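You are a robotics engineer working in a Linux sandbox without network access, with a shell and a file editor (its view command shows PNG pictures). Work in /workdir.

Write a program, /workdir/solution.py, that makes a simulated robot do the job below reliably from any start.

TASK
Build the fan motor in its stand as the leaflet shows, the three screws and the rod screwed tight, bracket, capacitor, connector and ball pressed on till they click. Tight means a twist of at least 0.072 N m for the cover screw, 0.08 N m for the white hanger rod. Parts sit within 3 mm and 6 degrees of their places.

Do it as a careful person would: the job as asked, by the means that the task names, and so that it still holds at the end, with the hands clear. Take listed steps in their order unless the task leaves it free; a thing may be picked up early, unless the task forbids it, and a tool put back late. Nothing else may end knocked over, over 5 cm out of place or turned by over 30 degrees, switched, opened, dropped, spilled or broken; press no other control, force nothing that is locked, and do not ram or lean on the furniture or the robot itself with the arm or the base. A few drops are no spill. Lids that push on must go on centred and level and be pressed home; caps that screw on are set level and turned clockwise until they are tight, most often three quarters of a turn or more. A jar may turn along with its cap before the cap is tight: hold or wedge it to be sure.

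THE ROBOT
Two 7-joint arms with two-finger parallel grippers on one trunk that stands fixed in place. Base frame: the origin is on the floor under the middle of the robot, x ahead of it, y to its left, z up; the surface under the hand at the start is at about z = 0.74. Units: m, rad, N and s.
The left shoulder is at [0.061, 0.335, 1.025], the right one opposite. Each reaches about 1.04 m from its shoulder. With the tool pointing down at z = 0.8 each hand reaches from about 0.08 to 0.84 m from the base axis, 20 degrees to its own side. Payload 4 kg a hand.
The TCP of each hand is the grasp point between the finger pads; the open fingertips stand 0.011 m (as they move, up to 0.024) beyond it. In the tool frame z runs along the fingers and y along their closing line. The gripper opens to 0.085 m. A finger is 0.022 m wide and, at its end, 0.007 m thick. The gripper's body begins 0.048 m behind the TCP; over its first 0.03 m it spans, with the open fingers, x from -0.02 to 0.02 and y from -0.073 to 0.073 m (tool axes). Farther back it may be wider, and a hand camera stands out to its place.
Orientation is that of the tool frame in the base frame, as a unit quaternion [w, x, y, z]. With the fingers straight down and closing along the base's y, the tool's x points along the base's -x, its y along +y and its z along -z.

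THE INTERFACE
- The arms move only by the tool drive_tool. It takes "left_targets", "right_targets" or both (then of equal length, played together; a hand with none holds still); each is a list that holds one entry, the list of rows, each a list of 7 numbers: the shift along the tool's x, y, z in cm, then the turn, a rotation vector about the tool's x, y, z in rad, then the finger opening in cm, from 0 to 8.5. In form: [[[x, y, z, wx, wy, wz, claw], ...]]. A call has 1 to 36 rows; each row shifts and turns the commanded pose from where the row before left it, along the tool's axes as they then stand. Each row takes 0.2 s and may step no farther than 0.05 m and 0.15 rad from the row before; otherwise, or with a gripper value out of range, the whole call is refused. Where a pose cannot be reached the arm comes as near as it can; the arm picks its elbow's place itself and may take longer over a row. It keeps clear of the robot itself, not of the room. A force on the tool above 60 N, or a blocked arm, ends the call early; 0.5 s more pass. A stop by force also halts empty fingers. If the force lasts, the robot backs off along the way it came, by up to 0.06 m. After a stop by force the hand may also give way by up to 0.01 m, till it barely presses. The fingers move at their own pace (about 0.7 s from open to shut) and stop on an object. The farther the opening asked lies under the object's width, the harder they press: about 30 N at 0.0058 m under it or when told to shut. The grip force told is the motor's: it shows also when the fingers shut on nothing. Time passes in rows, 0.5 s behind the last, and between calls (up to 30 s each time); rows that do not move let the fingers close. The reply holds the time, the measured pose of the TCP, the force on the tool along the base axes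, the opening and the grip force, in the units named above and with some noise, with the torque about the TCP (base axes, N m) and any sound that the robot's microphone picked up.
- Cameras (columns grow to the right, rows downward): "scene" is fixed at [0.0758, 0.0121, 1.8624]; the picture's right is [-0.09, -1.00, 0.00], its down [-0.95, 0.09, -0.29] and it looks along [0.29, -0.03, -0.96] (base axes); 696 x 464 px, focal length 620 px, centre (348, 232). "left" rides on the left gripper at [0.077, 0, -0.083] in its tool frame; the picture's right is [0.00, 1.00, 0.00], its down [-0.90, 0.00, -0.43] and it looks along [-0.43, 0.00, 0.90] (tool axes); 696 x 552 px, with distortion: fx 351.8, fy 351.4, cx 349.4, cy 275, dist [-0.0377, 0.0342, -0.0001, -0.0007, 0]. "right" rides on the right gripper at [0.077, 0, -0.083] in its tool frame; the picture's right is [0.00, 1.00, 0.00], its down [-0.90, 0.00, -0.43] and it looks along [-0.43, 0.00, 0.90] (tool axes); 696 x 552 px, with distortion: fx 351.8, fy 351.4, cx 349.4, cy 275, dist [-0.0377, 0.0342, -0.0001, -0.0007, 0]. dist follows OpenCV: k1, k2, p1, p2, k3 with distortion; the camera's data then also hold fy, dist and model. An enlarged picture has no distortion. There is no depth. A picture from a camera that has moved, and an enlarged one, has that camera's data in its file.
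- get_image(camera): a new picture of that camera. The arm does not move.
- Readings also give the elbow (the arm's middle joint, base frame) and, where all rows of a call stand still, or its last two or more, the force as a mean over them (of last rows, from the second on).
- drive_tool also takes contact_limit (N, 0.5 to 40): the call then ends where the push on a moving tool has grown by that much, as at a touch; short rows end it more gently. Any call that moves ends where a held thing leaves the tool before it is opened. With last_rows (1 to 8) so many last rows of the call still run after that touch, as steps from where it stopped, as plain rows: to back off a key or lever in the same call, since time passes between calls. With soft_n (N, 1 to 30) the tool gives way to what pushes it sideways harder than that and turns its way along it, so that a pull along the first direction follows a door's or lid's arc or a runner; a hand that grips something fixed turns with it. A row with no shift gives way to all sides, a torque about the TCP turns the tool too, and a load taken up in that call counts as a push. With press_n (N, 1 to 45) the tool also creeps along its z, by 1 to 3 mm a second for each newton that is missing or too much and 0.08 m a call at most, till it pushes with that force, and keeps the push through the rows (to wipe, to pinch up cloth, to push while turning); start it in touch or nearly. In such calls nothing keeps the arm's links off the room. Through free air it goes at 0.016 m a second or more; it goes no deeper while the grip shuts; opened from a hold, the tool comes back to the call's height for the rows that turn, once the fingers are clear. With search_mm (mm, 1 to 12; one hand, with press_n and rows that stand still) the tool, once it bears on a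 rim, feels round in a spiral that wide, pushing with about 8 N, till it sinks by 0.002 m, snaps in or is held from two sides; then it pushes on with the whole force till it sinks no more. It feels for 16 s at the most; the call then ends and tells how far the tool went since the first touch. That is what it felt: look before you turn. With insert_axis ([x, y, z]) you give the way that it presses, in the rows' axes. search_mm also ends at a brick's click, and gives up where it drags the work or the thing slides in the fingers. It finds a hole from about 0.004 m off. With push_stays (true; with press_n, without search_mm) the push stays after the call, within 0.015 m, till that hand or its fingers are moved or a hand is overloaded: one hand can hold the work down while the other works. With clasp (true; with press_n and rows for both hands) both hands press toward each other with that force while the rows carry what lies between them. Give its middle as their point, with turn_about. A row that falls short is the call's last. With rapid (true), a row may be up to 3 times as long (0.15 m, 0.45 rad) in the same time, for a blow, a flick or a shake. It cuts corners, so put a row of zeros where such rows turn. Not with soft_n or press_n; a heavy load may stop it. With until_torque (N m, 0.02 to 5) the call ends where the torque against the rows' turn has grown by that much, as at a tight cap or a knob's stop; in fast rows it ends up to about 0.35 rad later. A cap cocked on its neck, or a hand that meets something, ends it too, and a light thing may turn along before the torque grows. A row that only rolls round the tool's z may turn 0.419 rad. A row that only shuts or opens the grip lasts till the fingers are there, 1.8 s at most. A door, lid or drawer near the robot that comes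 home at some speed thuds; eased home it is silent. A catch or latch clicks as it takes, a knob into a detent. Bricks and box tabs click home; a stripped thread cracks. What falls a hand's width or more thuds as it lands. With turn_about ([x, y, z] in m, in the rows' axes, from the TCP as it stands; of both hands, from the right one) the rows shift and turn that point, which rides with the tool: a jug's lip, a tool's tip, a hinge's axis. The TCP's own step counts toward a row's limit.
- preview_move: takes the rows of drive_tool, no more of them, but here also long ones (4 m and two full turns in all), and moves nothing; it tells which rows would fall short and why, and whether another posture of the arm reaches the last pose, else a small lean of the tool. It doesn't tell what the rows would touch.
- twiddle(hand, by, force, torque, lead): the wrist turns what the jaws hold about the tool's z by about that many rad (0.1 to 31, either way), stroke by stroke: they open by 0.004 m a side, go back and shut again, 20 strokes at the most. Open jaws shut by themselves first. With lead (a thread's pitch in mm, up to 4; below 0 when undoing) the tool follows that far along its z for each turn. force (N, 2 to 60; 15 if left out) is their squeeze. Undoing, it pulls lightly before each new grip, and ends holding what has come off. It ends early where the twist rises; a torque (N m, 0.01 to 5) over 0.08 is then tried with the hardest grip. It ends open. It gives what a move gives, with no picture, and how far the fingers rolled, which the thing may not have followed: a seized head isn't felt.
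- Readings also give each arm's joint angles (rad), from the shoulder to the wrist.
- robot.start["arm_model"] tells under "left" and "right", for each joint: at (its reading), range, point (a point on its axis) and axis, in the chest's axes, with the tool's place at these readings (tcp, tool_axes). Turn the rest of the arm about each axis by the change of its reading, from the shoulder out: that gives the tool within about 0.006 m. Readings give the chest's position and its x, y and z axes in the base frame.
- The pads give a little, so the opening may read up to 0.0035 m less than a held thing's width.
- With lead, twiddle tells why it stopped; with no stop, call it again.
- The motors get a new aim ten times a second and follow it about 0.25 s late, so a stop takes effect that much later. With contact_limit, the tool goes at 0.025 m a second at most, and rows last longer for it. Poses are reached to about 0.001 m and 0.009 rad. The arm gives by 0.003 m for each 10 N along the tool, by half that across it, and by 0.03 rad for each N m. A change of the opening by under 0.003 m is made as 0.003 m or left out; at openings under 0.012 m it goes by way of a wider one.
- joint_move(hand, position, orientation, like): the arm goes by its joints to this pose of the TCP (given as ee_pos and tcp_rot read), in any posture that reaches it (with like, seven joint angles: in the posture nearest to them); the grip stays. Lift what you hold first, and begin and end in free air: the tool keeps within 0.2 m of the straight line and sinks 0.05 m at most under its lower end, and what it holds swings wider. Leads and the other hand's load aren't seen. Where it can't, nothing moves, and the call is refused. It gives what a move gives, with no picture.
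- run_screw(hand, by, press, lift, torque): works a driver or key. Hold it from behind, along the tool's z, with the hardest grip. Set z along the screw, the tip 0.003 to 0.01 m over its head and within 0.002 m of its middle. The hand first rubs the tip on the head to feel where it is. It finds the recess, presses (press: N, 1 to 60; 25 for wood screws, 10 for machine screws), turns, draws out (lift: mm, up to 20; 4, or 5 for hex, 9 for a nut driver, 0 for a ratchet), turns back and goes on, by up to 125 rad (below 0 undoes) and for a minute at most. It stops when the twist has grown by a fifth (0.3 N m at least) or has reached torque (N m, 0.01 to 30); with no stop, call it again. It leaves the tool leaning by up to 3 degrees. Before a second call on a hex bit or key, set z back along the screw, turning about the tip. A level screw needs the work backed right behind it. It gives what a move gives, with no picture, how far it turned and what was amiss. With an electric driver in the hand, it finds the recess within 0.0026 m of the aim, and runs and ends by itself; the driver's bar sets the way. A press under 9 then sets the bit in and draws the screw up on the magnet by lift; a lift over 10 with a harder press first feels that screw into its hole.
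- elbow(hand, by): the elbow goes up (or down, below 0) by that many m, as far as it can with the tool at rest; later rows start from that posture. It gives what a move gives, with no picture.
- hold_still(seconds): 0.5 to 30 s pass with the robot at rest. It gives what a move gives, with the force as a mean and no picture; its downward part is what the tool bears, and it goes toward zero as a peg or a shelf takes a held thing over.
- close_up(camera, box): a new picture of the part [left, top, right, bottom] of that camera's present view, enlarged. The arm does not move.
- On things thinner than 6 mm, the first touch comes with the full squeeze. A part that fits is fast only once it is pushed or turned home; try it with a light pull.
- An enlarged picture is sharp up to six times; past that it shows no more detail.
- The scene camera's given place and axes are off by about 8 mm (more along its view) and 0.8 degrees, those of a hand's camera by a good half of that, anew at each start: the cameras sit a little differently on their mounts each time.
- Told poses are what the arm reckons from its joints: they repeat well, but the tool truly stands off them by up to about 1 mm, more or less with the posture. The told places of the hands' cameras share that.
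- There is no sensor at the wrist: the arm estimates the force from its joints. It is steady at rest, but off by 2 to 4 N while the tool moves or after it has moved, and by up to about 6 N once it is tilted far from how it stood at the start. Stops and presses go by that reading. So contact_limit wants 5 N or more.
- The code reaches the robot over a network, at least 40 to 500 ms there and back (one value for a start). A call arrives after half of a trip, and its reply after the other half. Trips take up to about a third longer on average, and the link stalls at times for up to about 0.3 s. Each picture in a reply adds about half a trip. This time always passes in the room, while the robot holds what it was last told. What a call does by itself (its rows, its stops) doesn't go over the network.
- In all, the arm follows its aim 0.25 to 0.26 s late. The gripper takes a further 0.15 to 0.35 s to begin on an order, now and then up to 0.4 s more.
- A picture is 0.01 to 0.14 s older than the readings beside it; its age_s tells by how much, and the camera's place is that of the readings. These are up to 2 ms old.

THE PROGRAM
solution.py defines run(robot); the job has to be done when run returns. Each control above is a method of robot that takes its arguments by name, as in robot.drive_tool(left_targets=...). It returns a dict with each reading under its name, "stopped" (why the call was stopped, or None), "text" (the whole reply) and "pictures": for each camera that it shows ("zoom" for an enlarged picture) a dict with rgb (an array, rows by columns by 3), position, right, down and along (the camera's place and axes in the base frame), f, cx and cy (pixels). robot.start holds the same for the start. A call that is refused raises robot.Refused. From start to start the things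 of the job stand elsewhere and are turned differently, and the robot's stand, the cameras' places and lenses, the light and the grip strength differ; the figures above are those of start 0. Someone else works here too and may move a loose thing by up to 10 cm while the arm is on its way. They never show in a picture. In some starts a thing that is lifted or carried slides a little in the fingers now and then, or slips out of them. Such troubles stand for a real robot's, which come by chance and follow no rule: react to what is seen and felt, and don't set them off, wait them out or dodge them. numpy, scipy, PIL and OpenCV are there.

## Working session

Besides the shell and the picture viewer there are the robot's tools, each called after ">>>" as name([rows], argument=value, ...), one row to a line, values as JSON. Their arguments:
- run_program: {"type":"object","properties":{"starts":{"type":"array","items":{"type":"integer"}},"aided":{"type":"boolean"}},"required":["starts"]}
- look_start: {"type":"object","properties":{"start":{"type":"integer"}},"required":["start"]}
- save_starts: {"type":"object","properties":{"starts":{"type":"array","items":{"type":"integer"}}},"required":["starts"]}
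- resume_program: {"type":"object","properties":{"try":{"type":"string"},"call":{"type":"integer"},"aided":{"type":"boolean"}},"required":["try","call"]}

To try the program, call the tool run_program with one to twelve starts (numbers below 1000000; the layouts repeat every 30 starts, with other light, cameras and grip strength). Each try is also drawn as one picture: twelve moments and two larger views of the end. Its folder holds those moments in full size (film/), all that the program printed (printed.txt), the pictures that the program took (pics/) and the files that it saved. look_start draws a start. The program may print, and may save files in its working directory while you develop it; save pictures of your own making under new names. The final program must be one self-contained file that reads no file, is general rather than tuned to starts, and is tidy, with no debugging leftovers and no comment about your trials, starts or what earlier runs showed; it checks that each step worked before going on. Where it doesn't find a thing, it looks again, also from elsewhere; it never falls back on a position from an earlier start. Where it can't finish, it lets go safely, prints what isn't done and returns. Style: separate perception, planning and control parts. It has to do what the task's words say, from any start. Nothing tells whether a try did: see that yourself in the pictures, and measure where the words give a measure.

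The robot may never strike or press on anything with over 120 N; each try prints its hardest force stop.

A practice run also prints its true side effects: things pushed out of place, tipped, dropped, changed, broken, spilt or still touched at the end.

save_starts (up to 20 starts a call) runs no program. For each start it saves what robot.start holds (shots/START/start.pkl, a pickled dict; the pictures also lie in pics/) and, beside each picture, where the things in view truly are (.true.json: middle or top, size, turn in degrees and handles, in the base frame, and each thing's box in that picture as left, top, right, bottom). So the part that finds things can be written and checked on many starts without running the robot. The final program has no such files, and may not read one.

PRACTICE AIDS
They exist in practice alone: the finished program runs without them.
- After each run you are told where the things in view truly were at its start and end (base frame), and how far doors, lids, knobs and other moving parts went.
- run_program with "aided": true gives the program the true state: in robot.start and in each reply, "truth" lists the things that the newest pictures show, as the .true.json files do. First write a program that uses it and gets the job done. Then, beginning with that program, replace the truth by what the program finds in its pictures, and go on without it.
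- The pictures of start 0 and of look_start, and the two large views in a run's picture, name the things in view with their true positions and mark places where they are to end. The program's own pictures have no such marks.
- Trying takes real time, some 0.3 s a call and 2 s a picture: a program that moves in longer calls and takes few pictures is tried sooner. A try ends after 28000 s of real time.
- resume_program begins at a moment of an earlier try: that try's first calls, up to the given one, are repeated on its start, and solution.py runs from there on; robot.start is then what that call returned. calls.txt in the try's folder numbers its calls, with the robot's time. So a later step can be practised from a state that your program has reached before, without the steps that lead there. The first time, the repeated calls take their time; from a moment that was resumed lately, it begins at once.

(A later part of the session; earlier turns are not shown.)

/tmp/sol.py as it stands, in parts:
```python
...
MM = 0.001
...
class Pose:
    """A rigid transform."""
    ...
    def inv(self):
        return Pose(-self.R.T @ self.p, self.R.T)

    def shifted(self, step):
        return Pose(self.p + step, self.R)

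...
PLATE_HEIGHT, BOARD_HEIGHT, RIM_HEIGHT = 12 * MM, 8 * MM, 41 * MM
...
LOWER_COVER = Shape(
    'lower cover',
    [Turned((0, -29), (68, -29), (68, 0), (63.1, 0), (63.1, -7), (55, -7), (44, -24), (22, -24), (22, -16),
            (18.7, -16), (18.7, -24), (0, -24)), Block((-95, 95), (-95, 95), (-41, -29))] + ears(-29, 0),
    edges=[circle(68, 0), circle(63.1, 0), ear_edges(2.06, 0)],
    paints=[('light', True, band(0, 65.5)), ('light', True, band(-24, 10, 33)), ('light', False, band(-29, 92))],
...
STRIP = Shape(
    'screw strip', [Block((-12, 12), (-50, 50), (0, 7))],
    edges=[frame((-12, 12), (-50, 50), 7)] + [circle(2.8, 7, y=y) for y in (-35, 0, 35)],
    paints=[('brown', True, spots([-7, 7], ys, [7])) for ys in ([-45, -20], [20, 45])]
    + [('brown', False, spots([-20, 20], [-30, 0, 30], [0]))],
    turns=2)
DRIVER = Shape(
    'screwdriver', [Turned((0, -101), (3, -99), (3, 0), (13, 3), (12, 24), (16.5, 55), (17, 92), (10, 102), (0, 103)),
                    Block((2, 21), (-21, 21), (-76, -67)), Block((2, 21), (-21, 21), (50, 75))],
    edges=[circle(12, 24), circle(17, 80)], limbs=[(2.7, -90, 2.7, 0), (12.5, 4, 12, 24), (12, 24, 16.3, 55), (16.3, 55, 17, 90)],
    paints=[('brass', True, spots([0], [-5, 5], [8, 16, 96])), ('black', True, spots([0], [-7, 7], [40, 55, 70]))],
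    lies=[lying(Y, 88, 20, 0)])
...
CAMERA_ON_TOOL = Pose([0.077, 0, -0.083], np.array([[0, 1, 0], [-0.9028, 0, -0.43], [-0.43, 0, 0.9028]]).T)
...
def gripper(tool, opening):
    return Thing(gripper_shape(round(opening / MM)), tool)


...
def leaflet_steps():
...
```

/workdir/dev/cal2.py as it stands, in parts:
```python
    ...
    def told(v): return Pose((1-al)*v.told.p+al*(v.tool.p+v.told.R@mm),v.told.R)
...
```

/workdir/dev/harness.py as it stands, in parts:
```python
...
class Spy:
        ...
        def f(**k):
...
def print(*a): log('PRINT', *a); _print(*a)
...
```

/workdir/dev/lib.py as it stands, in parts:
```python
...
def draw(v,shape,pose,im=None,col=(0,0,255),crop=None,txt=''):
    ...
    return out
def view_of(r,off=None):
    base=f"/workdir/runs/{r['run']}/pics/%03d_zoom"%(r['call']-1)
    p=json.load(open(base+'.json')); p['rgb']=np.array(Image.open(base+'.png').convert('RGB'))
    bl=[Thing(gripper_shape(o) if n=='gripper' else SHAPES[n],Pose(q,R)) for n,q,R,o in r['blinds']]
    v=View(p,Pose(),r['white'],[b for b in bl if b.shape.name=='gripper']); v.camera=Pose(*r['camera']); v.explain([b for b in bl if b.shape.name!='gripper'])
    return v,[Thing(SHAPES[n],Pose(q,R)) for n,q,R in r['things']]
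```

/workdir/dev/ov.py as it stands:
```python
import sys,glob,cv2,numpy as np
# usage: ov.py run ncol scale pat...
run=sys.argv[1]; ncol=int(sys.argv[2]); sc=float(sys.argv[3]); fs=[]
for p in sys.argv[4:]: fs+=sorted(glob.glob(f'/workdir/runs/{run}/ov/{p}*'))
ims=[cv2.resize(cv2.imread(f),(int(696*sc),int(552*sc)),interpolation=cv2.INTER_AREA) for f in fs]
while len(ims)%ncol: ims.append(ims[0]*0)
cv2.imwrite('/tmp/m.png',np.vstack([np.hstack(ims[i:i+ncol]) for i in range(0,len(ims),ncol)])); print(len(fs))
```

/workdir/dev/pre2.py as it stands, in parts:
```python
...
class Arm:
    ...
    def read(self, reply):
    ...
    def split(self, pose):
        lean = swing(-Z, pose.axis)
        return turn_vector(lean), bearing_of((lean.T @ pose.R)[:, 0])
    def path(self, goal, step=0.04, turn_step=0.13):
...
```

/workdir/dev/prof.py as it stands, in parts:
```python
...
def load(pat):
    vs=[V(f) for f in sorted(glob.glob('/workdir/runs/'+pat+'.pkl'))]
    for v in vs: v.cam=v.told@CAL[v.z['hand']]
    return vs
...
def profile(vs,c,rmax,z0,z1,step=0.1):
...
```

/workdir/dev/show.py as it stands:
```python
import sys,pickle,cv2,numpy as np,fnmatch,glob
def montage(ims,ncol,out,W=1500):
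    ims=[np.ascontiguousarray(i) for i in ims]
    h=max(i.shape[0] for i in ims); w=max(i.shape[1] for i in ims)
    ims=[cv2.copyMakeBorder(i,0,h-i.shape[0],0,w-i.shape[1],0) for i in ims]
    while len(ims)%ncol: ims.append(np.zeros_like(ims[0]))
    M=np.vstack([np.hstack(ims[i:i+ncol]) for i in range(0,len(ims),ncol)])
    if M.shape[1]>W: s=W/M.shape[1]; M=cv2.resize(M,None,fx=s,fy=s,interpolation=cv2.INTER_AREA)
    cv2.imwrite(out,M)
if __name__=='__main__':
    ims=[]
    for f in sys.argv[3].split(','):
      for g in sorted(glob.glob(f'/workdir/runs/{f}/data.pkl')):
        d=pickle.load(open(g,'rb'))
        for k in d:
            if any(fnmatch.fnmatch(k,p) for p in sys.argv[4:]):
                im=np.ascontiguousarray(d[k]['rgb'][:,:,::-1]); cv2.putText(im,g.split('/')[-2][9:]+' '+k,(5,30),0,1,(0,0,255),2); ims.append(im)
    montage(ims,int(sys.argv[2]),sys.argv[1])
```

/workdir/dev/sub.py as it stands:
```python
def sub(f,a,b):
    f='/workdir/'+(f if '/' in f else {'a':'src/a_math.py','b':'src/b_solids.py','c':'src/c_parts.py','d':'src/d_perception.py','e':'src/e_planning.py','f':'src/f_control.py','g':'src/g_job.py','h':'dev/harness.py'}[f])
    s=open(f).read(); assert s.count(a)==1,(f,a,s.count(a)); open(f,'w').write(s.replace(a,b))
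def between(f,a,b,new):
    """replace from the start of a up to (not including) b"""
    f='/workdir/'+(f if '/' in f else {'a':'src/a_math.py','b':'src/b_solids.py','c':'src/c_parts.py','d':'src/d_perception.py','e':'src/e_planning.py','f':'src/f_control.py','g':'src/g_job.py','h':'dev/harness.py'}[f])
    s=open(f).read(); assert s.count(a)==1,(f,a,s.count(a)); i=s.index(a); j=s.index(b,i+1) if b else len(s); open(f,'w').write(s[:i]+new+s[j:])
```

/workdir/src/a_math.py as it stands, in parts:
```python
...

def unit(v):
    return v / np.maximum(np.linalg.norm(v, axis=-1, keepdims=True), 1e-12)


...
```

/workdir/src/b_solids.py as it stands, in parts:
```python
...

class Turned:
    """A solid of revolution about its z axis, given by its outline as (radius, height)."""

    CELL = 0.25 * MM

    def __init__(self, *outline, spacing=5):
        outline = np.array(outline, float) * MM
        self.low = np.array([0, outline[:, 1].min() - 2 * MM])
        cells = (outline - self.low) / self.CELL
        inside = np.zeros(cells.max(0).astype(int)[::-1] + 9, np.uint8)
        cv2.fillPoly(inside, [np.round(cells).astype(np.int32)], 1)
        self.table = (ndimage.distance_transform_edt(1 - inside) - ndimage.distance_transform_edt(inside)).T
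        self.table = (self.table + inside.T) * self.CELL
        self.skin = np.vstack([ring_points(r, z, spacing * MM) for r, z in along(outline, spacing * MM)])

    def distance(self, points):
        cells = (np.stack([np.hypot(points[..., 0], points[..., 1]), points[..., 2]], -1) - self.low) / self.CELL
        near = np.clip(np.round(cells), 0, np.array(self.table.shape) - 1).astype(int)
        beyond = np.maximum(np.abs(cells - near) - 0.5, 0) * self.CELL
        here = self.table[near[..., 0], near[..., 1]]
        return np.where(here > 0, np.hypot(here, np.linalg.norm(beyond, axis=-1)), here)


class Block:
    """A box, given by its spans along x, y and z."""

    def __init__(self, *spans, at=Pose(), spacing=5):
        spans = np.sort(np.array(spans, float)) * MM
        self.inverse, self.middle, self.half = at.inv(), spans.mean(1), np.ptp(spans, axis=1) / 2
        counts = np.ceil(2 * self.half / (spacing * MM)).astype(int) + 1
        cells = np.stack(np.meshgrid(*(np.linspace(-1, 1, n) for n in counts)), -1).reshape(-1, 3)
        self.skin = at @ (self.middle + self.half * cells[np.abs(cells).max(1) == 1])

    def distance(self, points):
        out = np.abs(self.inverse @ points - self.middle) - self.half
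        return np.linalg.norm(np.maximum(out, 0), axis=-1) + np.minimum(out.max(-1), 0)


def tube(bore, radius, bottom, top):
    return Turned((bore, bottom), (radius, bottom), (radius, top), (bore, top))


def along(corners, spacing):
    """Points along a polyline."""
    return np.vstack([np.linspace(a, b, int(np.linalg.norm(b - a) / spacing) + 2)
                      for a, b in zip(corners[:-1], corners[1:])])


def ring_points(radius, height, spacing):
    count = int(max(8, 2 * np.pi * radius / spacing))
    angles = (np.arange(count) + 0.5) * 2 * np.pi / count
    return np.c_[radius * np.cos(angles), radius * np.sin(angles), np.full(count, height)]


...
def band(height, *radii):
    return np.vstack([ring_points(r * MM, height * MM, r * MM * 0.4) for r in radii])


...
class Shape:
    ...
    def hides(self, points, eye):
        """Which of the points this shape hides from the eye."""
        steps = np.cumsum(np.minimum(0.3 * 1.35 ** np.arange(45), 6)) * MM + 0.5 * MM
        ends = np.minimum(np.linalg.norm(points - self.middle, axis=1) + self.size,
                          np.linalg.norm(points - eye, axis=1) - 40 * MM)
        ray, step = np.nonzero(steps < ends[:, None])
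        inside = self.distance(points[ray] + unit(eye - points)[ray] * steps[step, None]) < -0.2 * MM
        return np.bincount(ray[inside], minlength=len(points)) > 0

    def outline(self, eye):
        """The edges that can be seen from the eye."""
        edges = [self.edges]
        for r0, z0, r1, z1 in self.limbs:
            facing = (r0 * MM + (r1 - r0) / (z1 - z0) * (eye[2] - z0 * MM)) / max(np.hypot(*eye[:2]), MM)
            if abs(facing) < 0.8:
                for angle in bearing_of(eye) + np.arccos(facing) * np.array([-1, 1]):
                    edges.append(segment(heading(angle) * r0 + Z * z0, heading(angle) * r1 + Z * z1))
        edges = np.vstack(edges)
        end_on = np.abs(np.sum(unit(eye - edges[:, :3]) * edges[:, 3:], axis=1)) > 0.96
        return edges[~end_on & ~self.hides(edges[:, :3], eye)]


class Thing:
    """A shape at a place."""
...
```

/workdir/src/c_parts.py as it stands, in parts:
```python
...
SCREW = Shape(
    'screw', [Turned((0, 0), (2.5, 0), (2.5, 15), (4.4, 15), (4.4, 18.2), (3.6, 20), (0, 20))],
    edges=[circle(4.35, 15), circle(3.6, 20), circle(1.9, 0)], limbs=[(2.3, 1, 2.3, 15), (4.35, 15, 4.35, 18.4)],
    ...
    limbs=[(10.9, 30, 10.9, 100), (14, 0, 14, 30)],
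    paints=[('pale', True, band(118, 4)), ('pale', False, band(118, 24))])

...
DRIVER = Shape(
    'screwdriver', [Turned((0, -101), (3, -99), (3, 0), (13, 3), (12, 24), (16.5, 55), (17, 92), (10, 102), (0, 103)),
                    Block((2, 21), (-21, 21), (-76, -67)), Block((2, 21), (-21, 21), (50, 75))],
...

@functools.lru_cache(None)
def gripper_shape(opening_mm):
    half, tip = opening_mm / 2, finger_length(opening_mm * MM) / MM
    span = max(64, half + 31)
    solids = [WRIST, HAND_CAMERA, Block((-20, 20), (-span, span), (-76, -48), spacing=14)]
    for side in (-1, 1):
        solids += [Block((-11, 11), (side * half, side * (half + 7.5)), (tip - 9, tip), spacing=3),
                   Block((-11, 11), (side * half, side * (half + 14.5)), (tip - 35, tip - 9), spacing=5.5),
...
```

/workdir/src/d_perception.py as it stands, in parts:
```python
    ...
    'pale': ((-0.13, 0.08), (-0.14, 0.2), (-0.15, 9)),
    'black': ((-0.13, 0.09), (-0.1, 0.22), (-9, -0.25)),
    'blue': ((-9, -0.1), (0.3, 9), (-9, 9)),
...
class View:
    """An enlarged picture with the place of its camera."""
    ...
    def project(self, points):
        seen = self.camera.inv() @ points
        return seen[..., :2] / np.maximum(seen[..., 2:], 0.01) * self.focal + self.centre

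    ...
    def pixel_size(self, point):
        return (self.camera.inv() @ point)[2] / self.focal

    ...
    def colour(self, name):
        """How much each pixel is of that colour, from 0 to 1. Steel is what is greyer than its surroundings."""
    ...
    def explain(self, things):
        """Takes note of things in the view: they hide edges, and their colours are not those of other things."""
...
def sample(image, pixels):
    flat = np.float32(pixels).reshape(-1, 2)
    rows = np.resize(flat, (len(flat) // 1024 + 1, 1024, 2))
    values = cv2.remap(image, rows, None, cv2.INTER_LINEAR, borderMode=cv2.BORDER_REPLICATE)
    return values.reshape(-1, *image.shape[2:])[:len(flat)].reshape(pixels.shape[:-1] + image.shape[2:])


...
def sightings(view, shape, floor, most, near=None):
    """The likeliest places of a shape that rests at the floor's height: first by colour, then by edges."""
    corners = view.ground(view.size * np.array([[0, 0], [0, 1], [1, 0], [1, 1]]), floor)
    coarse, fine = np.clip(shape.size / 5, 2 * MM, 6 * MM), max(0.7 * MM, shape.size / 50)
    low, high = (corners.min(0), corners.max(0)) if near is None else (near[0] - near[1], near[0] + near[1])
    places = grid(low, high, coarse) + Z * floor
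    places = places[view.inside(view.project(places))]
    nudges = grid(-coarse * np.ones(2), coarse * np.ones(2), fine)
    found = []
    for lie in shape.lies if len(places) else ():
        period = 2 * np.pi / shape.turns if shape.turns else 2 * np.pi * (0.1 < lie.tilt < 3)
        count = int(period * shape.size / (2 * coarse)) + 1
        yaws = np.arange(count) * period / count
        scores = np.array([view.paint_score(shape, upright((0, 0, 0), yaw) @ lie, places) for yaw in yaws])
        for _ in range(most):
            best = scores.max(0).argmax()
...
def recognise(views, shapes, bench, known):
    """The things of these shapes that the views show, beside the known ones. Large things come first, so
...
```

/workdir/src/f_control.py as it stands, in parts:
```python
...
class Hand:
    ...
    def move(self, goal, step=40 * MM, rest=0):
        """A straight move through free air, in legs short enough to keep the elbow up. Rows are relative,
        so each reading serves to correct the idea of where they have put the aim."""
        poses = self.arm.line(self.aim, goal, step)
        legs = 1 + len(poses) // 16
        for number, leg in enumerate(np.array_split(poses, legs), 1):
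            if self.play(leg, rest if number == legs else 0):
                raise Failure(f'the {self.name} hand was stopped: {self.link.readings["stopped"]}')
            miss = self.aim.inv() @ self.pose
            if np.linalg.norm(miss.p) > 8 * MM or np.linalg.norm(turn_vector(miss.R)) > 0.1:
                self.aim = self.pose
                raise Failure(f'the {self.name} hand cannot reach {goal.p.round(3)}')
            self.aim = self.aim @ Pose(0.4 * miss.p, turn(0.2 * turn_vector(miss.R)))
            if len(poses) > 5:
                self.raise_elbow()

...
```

View /tmp/m.png

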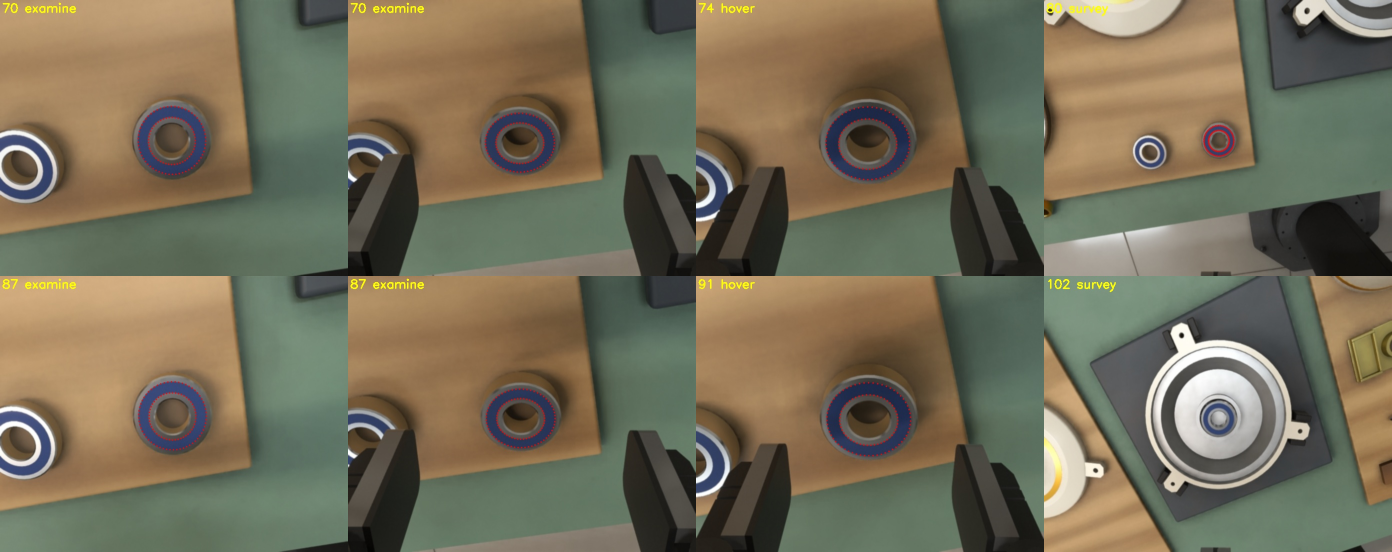

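```bash
cd /workdir; grep -c "left the tool" runs/025_start2/log.txt; grep regard runs/025_start2/log.txt | cut -c1-150 | head -4; python3 dev/ov.py 025_start0 3 0.72 0287 0375*regard 0353 0360
```

```text
4
 195   399   regard bearing shift (0.2 0.0 0.0) turn -0.0 edge 0.65 free (-3.3 4.0) -3.1 0.67 truth d(-0.9 -0.0 0.3) t0 y-110.0
 199   404   regard bearing shift (-0.3 0.0 0.0) turn -0.0 edge 0.73 free (-2.7 3.2) -3.1 0.71 truth d(-0.1 0.1 0.0) t0 y-110.0
 203   409   regard bearing shift (0.1 0.0 0.0) turn -0.0 edge 0.67 free (-2.8 3.5) -3.2 0.69 truth d(-0.3 -0.5 0.4) t0 y-110.0
 207   415   regard bearing shift (-0.2 0.0 0.0) turn -0.0 edge 0.80 free (-2.0 2.3) -2.8 0.76 truth d(-0.9 -0.4 -0.3) t0 y-110.0
7
```

View /tmp/m.png

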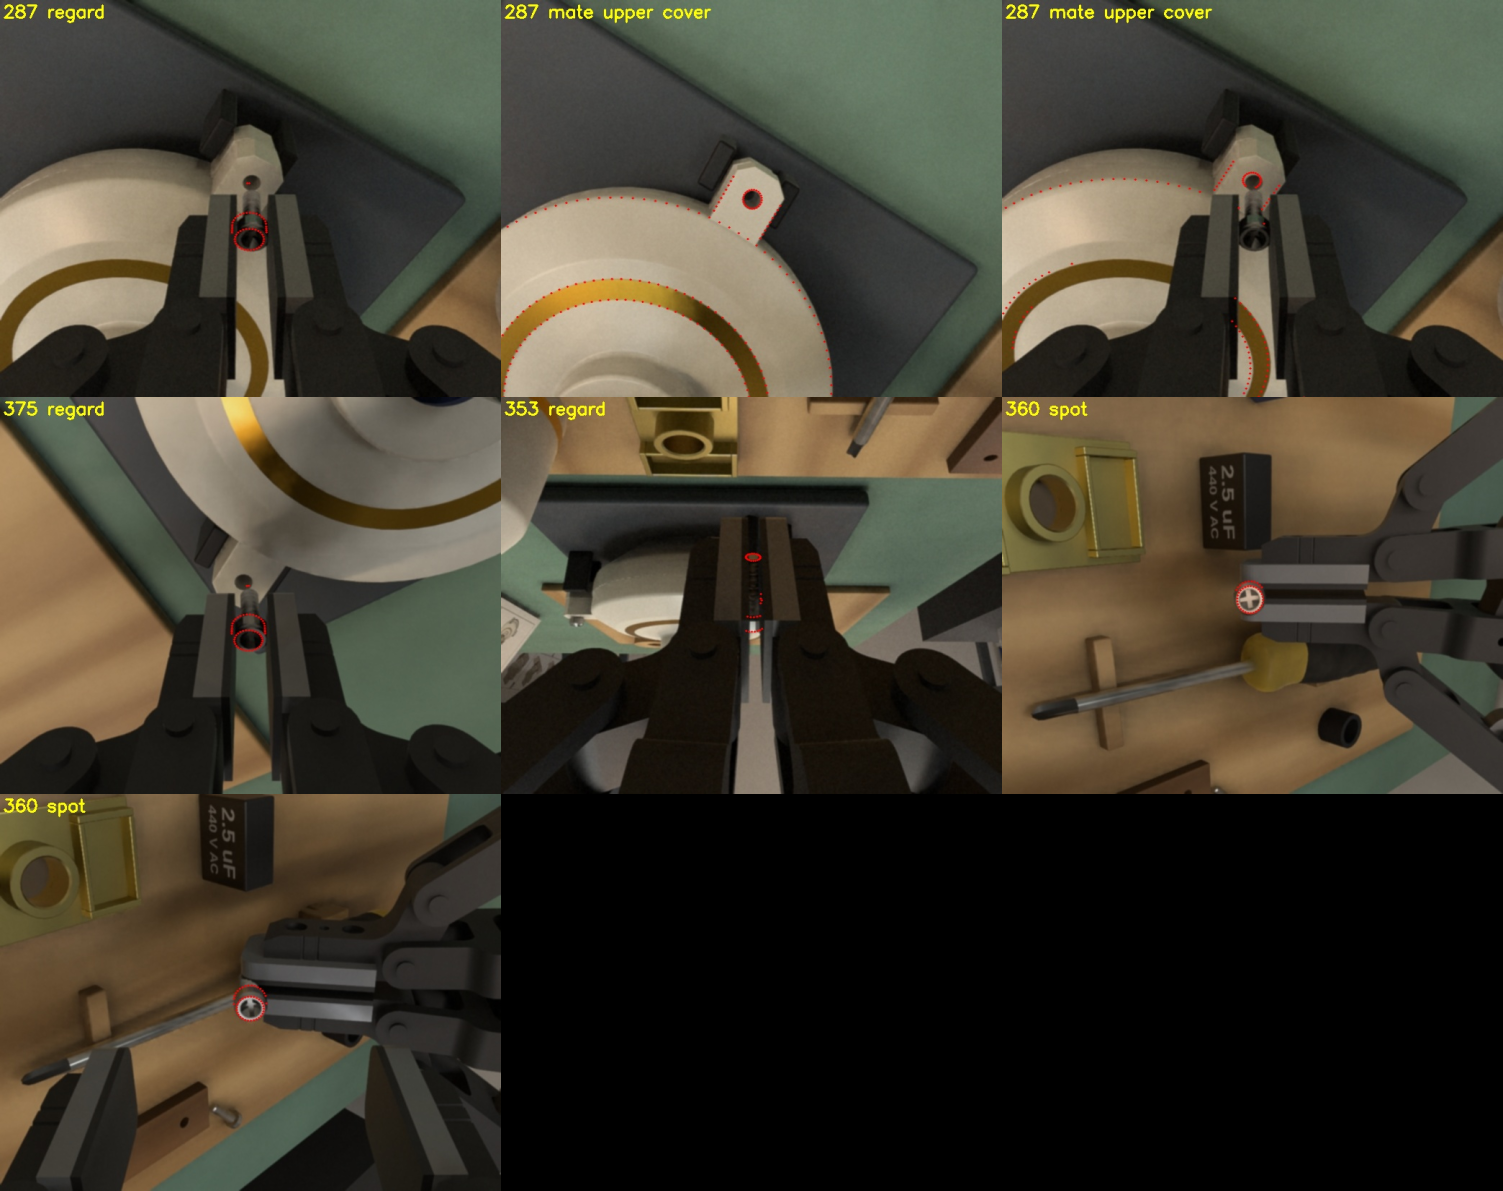

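```bash
cd /workdir; cat > dev/resurvey.py <<'E'
exec(open('/workdir/dev/lib.py').read())
def survey_views(run):
    st=sorted(glob.glob(f'/workdir/runs/{run}/state_*.pkl'))[0]; d=pickle.load(open(st,'rb')); n=d['calls']
    calls=[int(l.split()[0]) for l in open(f'/workdir/runs/{run}/calls.txt') if 'close_up' in l and int(l.split()[0])<=n][-8:]
    V=[]
    for k,c in enumerate(calls):
        h=d['hands'][1 if k<4 else 0]; base=f'/workdir/runs/{run}/pics/%03d_zoom'%(c-1)
        p=json.load(open(base+'.json')); p['rgb']=np.array(Image.open(base+'.png').convert('RGB')); p['position']=np.array(p['position'])+h[0]
        v=View(p,Pose(h[1],h[2]),h[3]); v.hands=[gripper(v.camera@Pose(h[1],h[2]).inv()@Pose(R=np.eye(3)),0.06)][:0]; V.append(v)
    return V,d
if __name__=='__main__':
    import cProfile,pstats
    V,d=survey_views(sys.argv[1]); motor=Pose(*d['motor'])
    shapes=[s.shape for s in leaflet_steps()]+[STRIP,DRIVER]
    pr=cProfile.Profile(); pr.enable(); t=time.process_time()
    r=recognise(V,shapes,motor.p[2]-RIM_HEIGHT,[Thing(LOWER_COVER,motor)])
    pr.disable(); print(time.process_time()-t)
    print([(t.shape.name,round(float(t.quality),2),*(t.middle*1e3).astype(int).tolist()) for t in r])
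    pstats.Stats(pr).sort_stats('cumtime').print_stats(22)
    montage([functools.reduce(lambda im,t:draw(v,t.shape,t.pose,im),r,None) for v in (v.explain([]) or v for v in V[:4])],2,'/tmp/m.png',1400)
E
nproc; python3 dev/resurvey.py 025_start0 | cut -c1-150 | grep -v "^$" | head -34
```

```text
2Traceback (most recent call last):
  File "/workdir/dev/resurvey.py", line 13, in <module>
    V,d=survey_views(sys.argv[1]); motor=Pose(*d['motor'])
        ~~~~~~~~~~~~^^^^^^^^^^^^^
  File "/workdir/dev/resurvey.py", line 8, in survey_views
    p=json.load(open(base+'.json')); p['rgb']=np.array(Image.open(base+'.png').convert('RGB')); p['position']=np.array(p['position'])+h[0]
                ~~~~^^^^^^^^^^^^^^
FileNotFoundError: [Errno 2] No such file or directory: '/workdir/runs/025_start0/pics/045_zoom.json'
```

View /tmp/m.png

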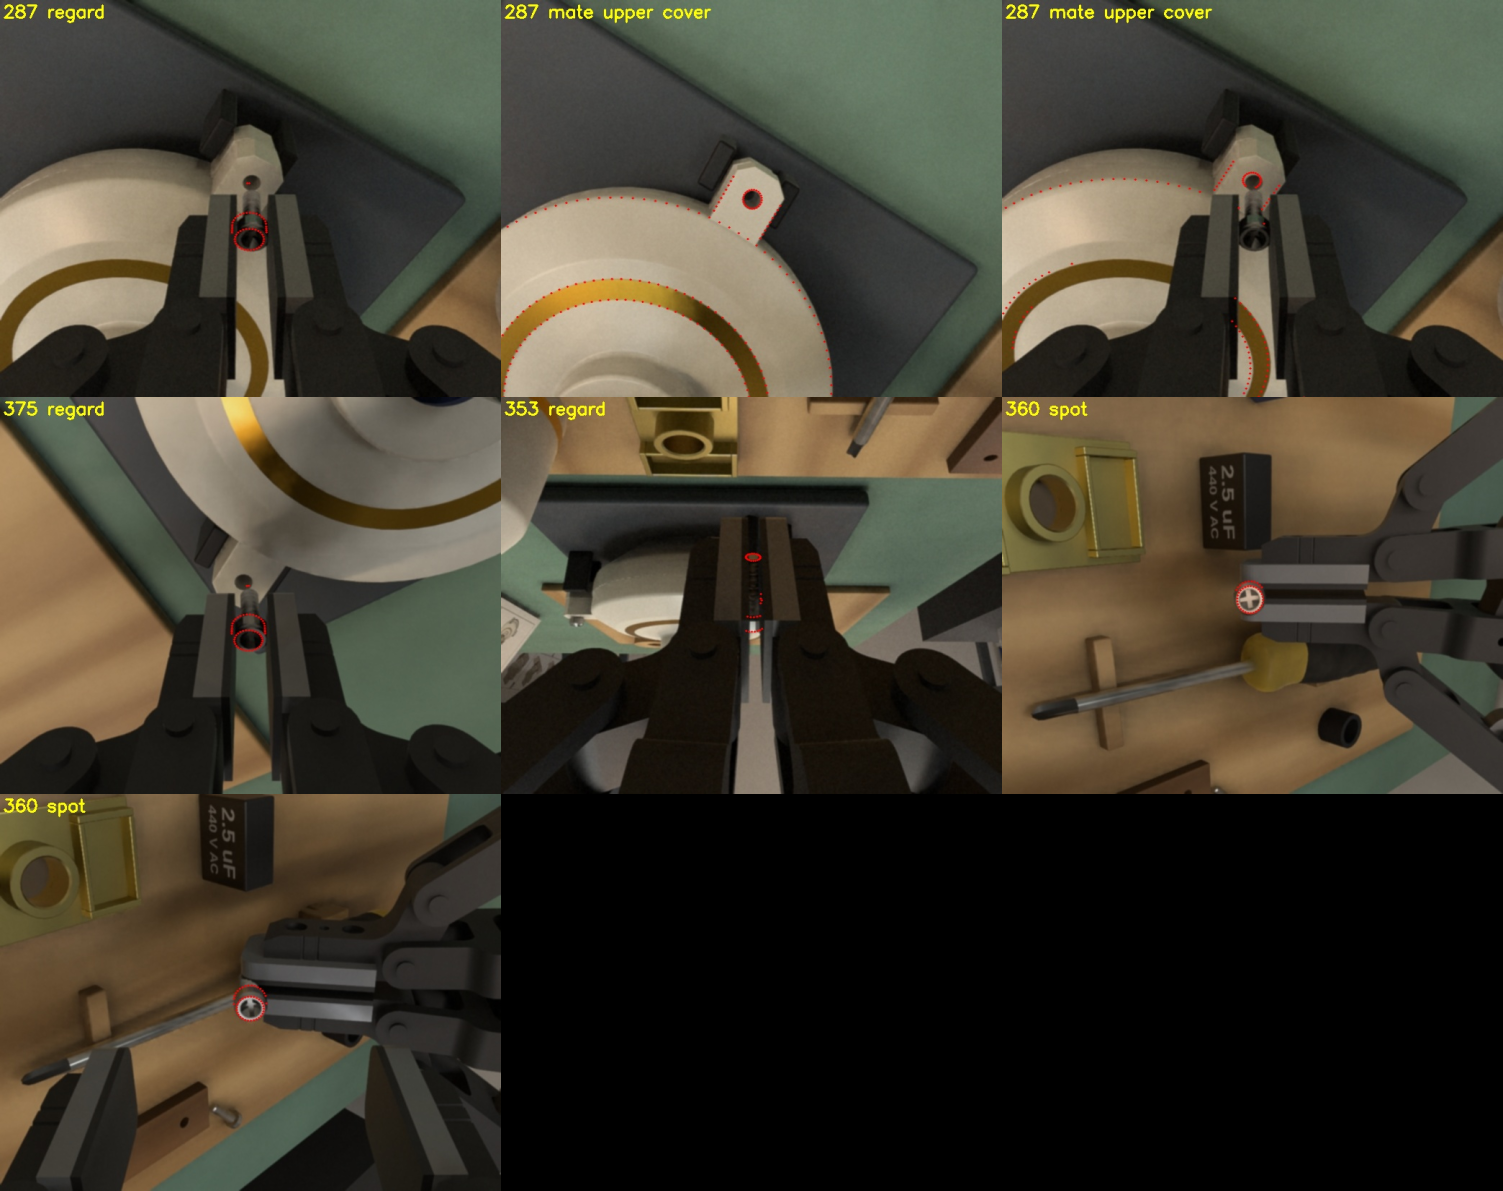

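```bash
cd /workdir; ls runs/025_start0/pics | grep zoom.png | cut -c1-3 | tr '\n' ' '; echo; grep -c close_up runs/025_start0/calls.txt; grep close_up runs/025_start0/calls.txt | awk '{printf "%s ",$1}' | cut -c1-200
```

```text
007 012 017 021 039 043 049 063 065 068 070 076 079 081 083 087 090 095 102 105 115 119 122 125 130 137 140 150 154 157 160 165 172 175 184 187 190 193 198 204 208 216 219 224 227 231 238 241 250 253 256 259 264 267 270 273 277 280 284 291 294 301 304 310 313 317 325 329 334 339 377 380 385 388 392 399 405 407 419 422 429 485 488 494 497 501 516 519 523 530 536 538 550 553 572 575 
96
5 8 12 15 28 31 35 46 48 50 52 57 59 61 63 66 69 73 79 82 91 94 97 100 104 110 113 122 125 128 131 135 141 144 152 155 158 161 165 171 174 182 185 189 192 196 202 205 213 216 219 222 226 229 232 235 2
```

```bash
cd /workdir; python3 - <<'E'
import sys; sys.path.insert(0,'dev')
from sub import *
sub('dev/lib.py','''    base=f"/workdir/runs/{r['run']}/pics/%03d_zoom"%(r['call']-1)
''','''    base=picfile(r['run'],r['call'])
''')
sub('dev/lib.py','def view_of(','''@functools.lru_cache(None)
def picfiles(run):
    calls=[int(l.split()[0]) for l in open(f'/workdir/runs/{run}/calls.txt') if 'close_up' in l]
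    fs=sorted(glob.glob(f'/workdir/runs/{run}/pics/*_zoom.json'),key=lambda f:int(f.split('/')[-1].split('_')[0]))
    return dict(zip(calls[::-1],[f[:-5] for f in fs[::-1]]))
def picfile(run,call): return picfiles(run)[call]
def view_of(''')
sub('dev/resurvey.py',"base=f'/workdir/runs/{run}/pics/%03d_zoom'%(c-1)","base=picfile(run,c)")
sub('dev/resurvey.py',"v.hands=[gripper(v.camera@Pose(h[1],h[2]).inv()@Pose(R=np.eye(3)),0.06)][:0]","v.hands=[gripper(v.told@CAMERA_ON_TOOL.inv(),0.06)]")
E
python3 dev/resurvey.py 025_start0 | cut -c1-150 | grep -v "^$" | head -34
```

```text
141.08567580300002
[('screwdriver', 0.52, 398, -260, 767), ('upper cover', 0.87, 507, 216, 766), ('stator', 0.72, 633, 404, 791), ('bell', 0.85, 560, -179, 774), ('rotor
         11846041 function calls (11837334 primitive calls) in 142.394 seconds
   Ordered by: cumulative time
   List reduced from 257 to 22 due to restriction <22>
   ncalls  tottime  percall  cumtime  percall filename:lineno(function)
        1    0.006    0.006  142.394  142.394 /workdir/src/d_perception.py:265(recognise)
     8981    0.464    0.000  110.221    0.012 /workdir/src/d_perception.py:115(outline)
    47363    8.534    0.000  107.433    0.002 /workdir/src/b_solids.py:114(hides)
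    38382    0.157    0.000   97.722    0.003 /workdir/src/b_solids.py:150(hides)
    47615    0.368    0.000   95.871    0.002 /workdir/src/b_solids.py:111(distance)
   173294   14.818    0.000   79.782    0.000 /workdir/src/b_solids.py:40(distance)
      120    0.195    0.002   75.449    0.629 /workdir/src/d_perception.py:182(sightings)
     3990    0.752    0.000   67.102    0.017 /workdir/src/d_perception.py:104(edge_score)
   708575   67.015    0.000   67.015    0.000 {method 'reduce' of 'numpy.ufunc' objects}
      236    0.009    0.000   66.374    0.281 /workdir/src/d_perception.py:218(settle)
18669/9972    0.028    0.000   66.193    0.007 {built-in method builtins.max}
      274    0.000    0.000   66.178    0.242 /workdir/src/d_perception.py:236(finest)
      713    0.007    0.000   66.168    0.093 /workdir/src/d_perception.py:213(fitted)
      713    0.658    0.001   57.751    0.081 /workdir/src/d_perception.py:148(fit)
   177655    0.123    0.000   39.827    0.000 {method 'max' of 'numpy.ndarray' objects}
      607    0.003    0.000   39.317    0.065 /workdir/src/d_perception.py:227(<genexpr>)
      380    0.001    0.000   26.856    0.071 /workdir/src/d_perception.py:230(<genexpr>)
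     5238    1.898    0.000   16.086    0.003 /workdir/src/d_perception.py:95(paint_score)
    39056    7.301    0.000   14.168    0.000 /workdir/src/b_solids.py:22(distance)
     8981    0.413    0.000   11.814    0.001 /workdir/src/b_solids.py:123(outline)
```

View /tmp/m.png

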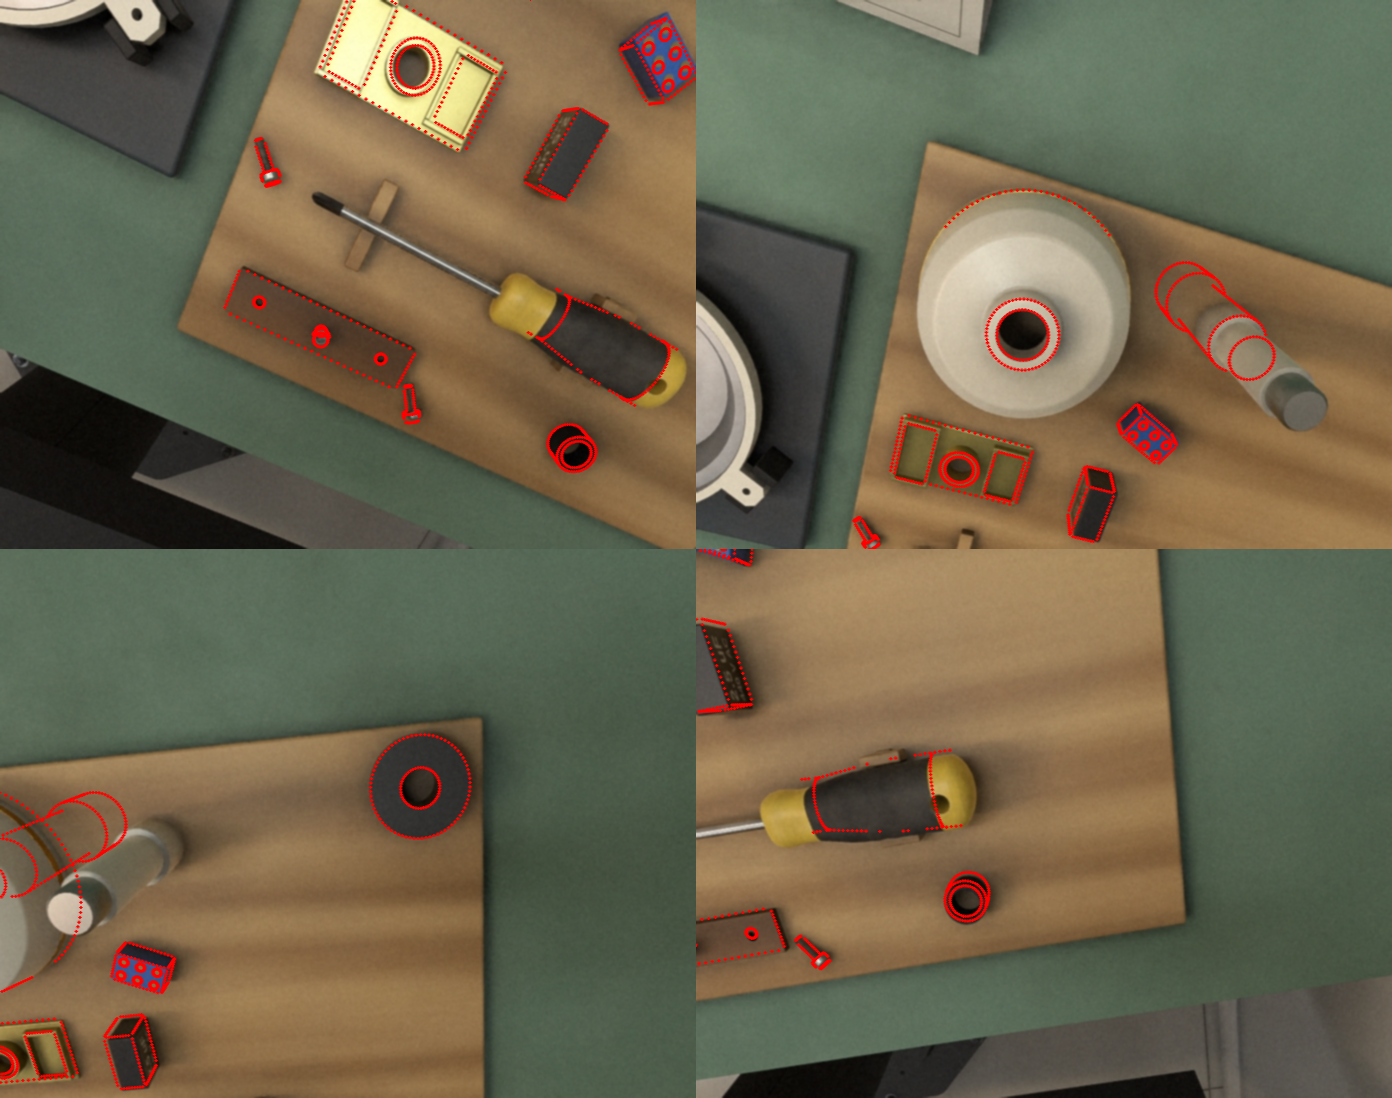

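```bash
cd /workdir; python3 - <<'E'
import sys; sys.path.insert(0,'dev')
from sub import *
sub('a','''def unit(v):
    return v / np.maximum(np.linalg.norm(v, axis=-1, keepdims=True), 1e-12)
''','''def length(v):
    return np.sqrt(np.einsum('...i,...i', v, v))


def largest(v):
    return np.maximum(np.maximum(v[..., 0], v[..., 1]), v[..., 2])


def unit(v):
    return v / np.maximum(length(v), 1e-12)[..., None]
''')
between('b',"class Turned:","def tube(",'''class Turned:
    """A solid of revolution about its z axis, given by its outline as (radius, height)."""

    CELL = 0.25 * MM
    STRIDES = (np.cumsum(np.minimum(0.3 * 1.35 ** np.arange(45), 6)) + 0.5) * MM

    def __init__(self, *outline, spacing=5):
        outline = np.array(outline, float) * MM
        self.low, self.high = np.array([0, outline[:, 1].min() - 2 * MM]), outline.max(0)
        cells = (outline - self.low) / self.CELL
        inside = np.zeros(cells.max(0).astype(int)[::-1] + 9, np.uint8)
        cv2.fillPoly(inside, [np.round(cells).astype(np.int32)], 1)
        self.table = (ndimage.distance_transform_edt(1 - inside) - ndimage.distance_transform_edt(inside)).T
        self.table = (self.table + inside.T) * self.CELL
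        self.skin = np.vstack([ring_points(r, z, spacing * MM) for r, z in along(outline, spacing * MM)])
        self.box = Block(*np.array([[-self.high[0], self.high[0]]] * 2 + [[self.low[1], self.high[1]]]) / MM, spacing=500)

    def distance(self, points):
        cells = np.stack([np.hypot(points[..., 0], points[..., 1]), points[..., 2] - self.low[1]], -1) / self.CELL
        near = np.clip(np.round(cells), 0, np.array(self.table.shape) - 1).astype(int)
        beyond = np.maximum(np.abs(cells - near) - 0.5, 0) * self.CELL
        here = self.table[near[..., 0], near[..., 1]]
        return np.where(here > 0, np.hypot(here, length(beyond)), here)

    def crossed(self, starts, directions, ends):
        """Which of the rays pass through it before they end."""
        enters, leaves = self.box.passage(starts, directions)
        ray, stride = np.nonzero((self.STRIDES > enters[:, None]) & (self.STRIDES < np.minimum(leaves, ends)[:, None]))
        inside = self.distance(starts[ray] + directions[ray] * self.STRIDES[stride, None]) < -0.2 * MM
        return np.bincount(ray[inside], minlength=len(starts)) > 0


class Block:
    """A box, given by its spans along x, y and z."""

    def __init__(self, *spans, at=Pose(), spacing=5):
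        spans = np.sort(np.array(spans, float)) * MM
        self.inverse, self.half = at.inv().shifted(-spans.mean(1)), np.ptp(spans, axis=1) / 2
        counts = np.ceil(2 * self.half / (spacing * MM)).astype(int) + 1
        cells = np.stack(np.meshgrid(*(np.linspace(-1, 1, n) for n in counts)), -1).reshape(-1, 3)
        self.skin = at @ (spans.mean(1) + self.half * cells[np.abs(cells).max(1) == 1])

    def distance(self, points):
        out = np.abs(self.inverse @ points) - self.half
        return length(np.maximum(out, 0)) + np.minimum(largest(out), 0)

    def passage(self, starts, directions, inset=0.0):
        """How far along each ray it enters and leaves."""
        pace = 1 / (directions @ self.inverse.R.T + 1e-12)
        middle, half = -(self.inverse @ starts) * pace, (self.half - inset) * np.abs(pace)
        return largest(middle - half), -largest(-middle - half)

    def crossed(self, starts, directions, ends):
        enters, leaves = self.passage(starts, directions, 0.45 * MM)
        return np.maximum(enters, 0.8 * MM) < np.minimum(leaves, ends)


''')
between('b',"        steps = np.cumsum(np.minimum","    def outline(self, eye):",'''        directions, ends = unit(eye - points), length(eye - points) - 40 * MM
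        if not np.any(length(np.cross(self.middle - points, directions)) < self.size):
            return np.zeros(len(points), bool)
        return np.any([solid.crossed(points, directions, ends) for solid in self.solids], axis=0)

''')
sub('c',"Turned((0, 0), (2.5, 0), (2.5, 15), (4.4, 15)","Turned((0, 0), (1.9, 0), (2.3, 0.6), (2.3, 15), (4.4, 15)")
sub('c',"(0, -101), (3, -99), (3, 0), (13, 3), (12, 24), (16.5, 55)","(0, -101), (2.7, -99), (2.7, 0), (12.5, 3), (12, 24), (16.3, 55)")
sub('c',"paints=[('pale', True, band(118, 4)), ('pale', False, band(118, 24))])","""paints=[('grey', True, band(height, radius)) for height, radius in ((118, 5), (60, 8), (10, 11))]
    + [('grey', False, np.vstack([band(118, 22), band(0, 28)]))])""")
sub('d',"    'black': ","    'grey': ((-0.13, 0.14), (-0.25, 0.2), (-0.7, 9)),\n    'black': ")
sub('d',"    places = places[view.inside(view.project(places))]\n","""    pixels, across = view.project(places), int(2.5 * shape.size / view.pixel_size(places.mean(0)))
    nearby = cv2.blur(view.colour(shape.paints[0][0]) * view.unexplained, (across, across))
    places = places[view.inside(pixels) & (sample(nearby, pixels) > 0.015)]
""")
E
sed -i 's/np\.linalg\.norm(\([^()]*\(([^()]*)\)\?[^()]*\), axis=1)/length(\1)/g' src/*.py; grep -n "linalg.norm" src/*.py | grep axis; sed -i 's/np\.linalg\.norm(/length(/g' src/*.py; grep -n "length =" src/*.py; grep -n "length(.*axis" src/*.py
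```

```text
src/a_math.py:65:    if np.linalg.norm(axis) < 1e-9:
src/d_perception.py:133:        slope = np.linalg.norm(profile[:, 2:] - profile[:, :-2], axis=2) / (profile.mean((1, 2))[:, None] + 30)
src/b_solids.py:88:    length = length(end - start)
src/a_math.py:65:    if length(axis) < 1e-9:
src/d_perception.py:133:        slope = length(profile[:, 2:] - profile[:, :-2], axis=2) / (profile.mean((1, 2))[:, None] + 30)
```

```bash
cd /workdir; python3 - <<'E'
import sys; sys.path.insert(0,'dev')
from sub import *
sub('d',"length(profile[:, 2:] - profile[:, :-2], axis=2)","length(profile[:, 2:] - profile[:, :-2])")
sub('b','''    length = length(end - start)
    points = np.linspace(start, end, int(2.5 * np.sqrt(length / MM)) + 2)[1:-1]
    return np.c_[points, np.tile((end - start) / length, (len(points), 1))]''','''    points = np.linspace(start, end, int(2.5 * np.sqrt(length(end - start) / MM)) + 2)[1:-1]
    return np.c_[points, np.tile(unit(end - start), (len(points), 1))]''')
sub('dev/resurvey.py',"print([(t.shape.name,round(float(t.quality),2),*(t.middle*1e3).astype(int).tolist()) for t in r])","print(' '.join('%s %.2f %d,%d;'%(t.shape.name,t.quality,*(t.middle[:2]*1e3)) for t in r))")
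E
python3 dev/resurvey.py 025_start0 | cut -c1-600 | grep -v "^$" | head -22
```

```text
30.085088674999998
screwdriver 0.52 394,-260; upper cover 0.87 507,216; stator 0.72 633,404; bell 0.85 560,-179; rotor ring 0.98 402,382; rod 0.66 577,-283; screw strip 0.52 336,-183; bracket 0.75 462,-169; ball 0.81 594,-419; capacitor 0.73 461,-247; connector 0.73 511,-264; bearing 0.97 336,231; bearing 0.92 337,161; collar 0.84 338,-338; spacer 0.89 336,296; screw 0.61 335,-184; screw 0.52 397,-125; screw 0.42 320,-245;
         12290940 function calls (12282665 primitive calls) in 30.145 seconds
   Ordered by: cumulative time
   List reduced from 259 to 22 due to restriction <22>
   ncalls  tottime  percall  cumtime  percall filename:lineno(function)
        1    0.005    0.005   30.145   30.145 /workdir/src/d_perception.py:268(recognise)
      120    0.115    0.001   19.083    0.159 /workdir/src/d_perception.py:183(sightings)
     3837    0.635    0.000   12.888    0.003 /workdir/src/d_perception.py:105(edge_score)
      224    0.007    0.000   10.519    0.047 /workdir/src/d_perception.py:221(settle)
17878/9613    0.014    0.000   10.364    0.001 {built-in method builtins.max}
      259    0.000    0.000   10.355    0.040 /workdir/src/d_perception.py:239(finest)
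      673    0.005    0.000   10.348    0.015 /workdir/src/d_perception.py:216(fitted)
     8548    0.192    0.000   10.170    0.001 /workdir/src/d_perception.py:116(outline)
      673    0.467    0.001    8.843    0.013 /workdir/src/d_perception.py:149(fit)
    45190    0.663    0.000    8.284    0.000 /workdir/src/b_solids.py:132(hides)
     4998    1.356    0.000    6.573    0.001 /workdir/src/d_perception.py:96(paint_score)
    36642    0.065    0.000    6.534    0.000 /workdir/src/b_solids.py:166(hides)
      582    0.002    0.000    6.196    0.011 /workdir/src/d_perception.py:230(<genexpr>)
    17981    4.666    0.000    4.819    0.000 /workdir/src/d_perception.py:92(project_shifted)
   168248    4.290    0.000    4.290    0.000 {method 'reduce' of 'numpy.ufunc' objects}
      350    0.001    0.000    4.156    0.012 /workdir/src/d_perception.py:233(<genexpr>)
```

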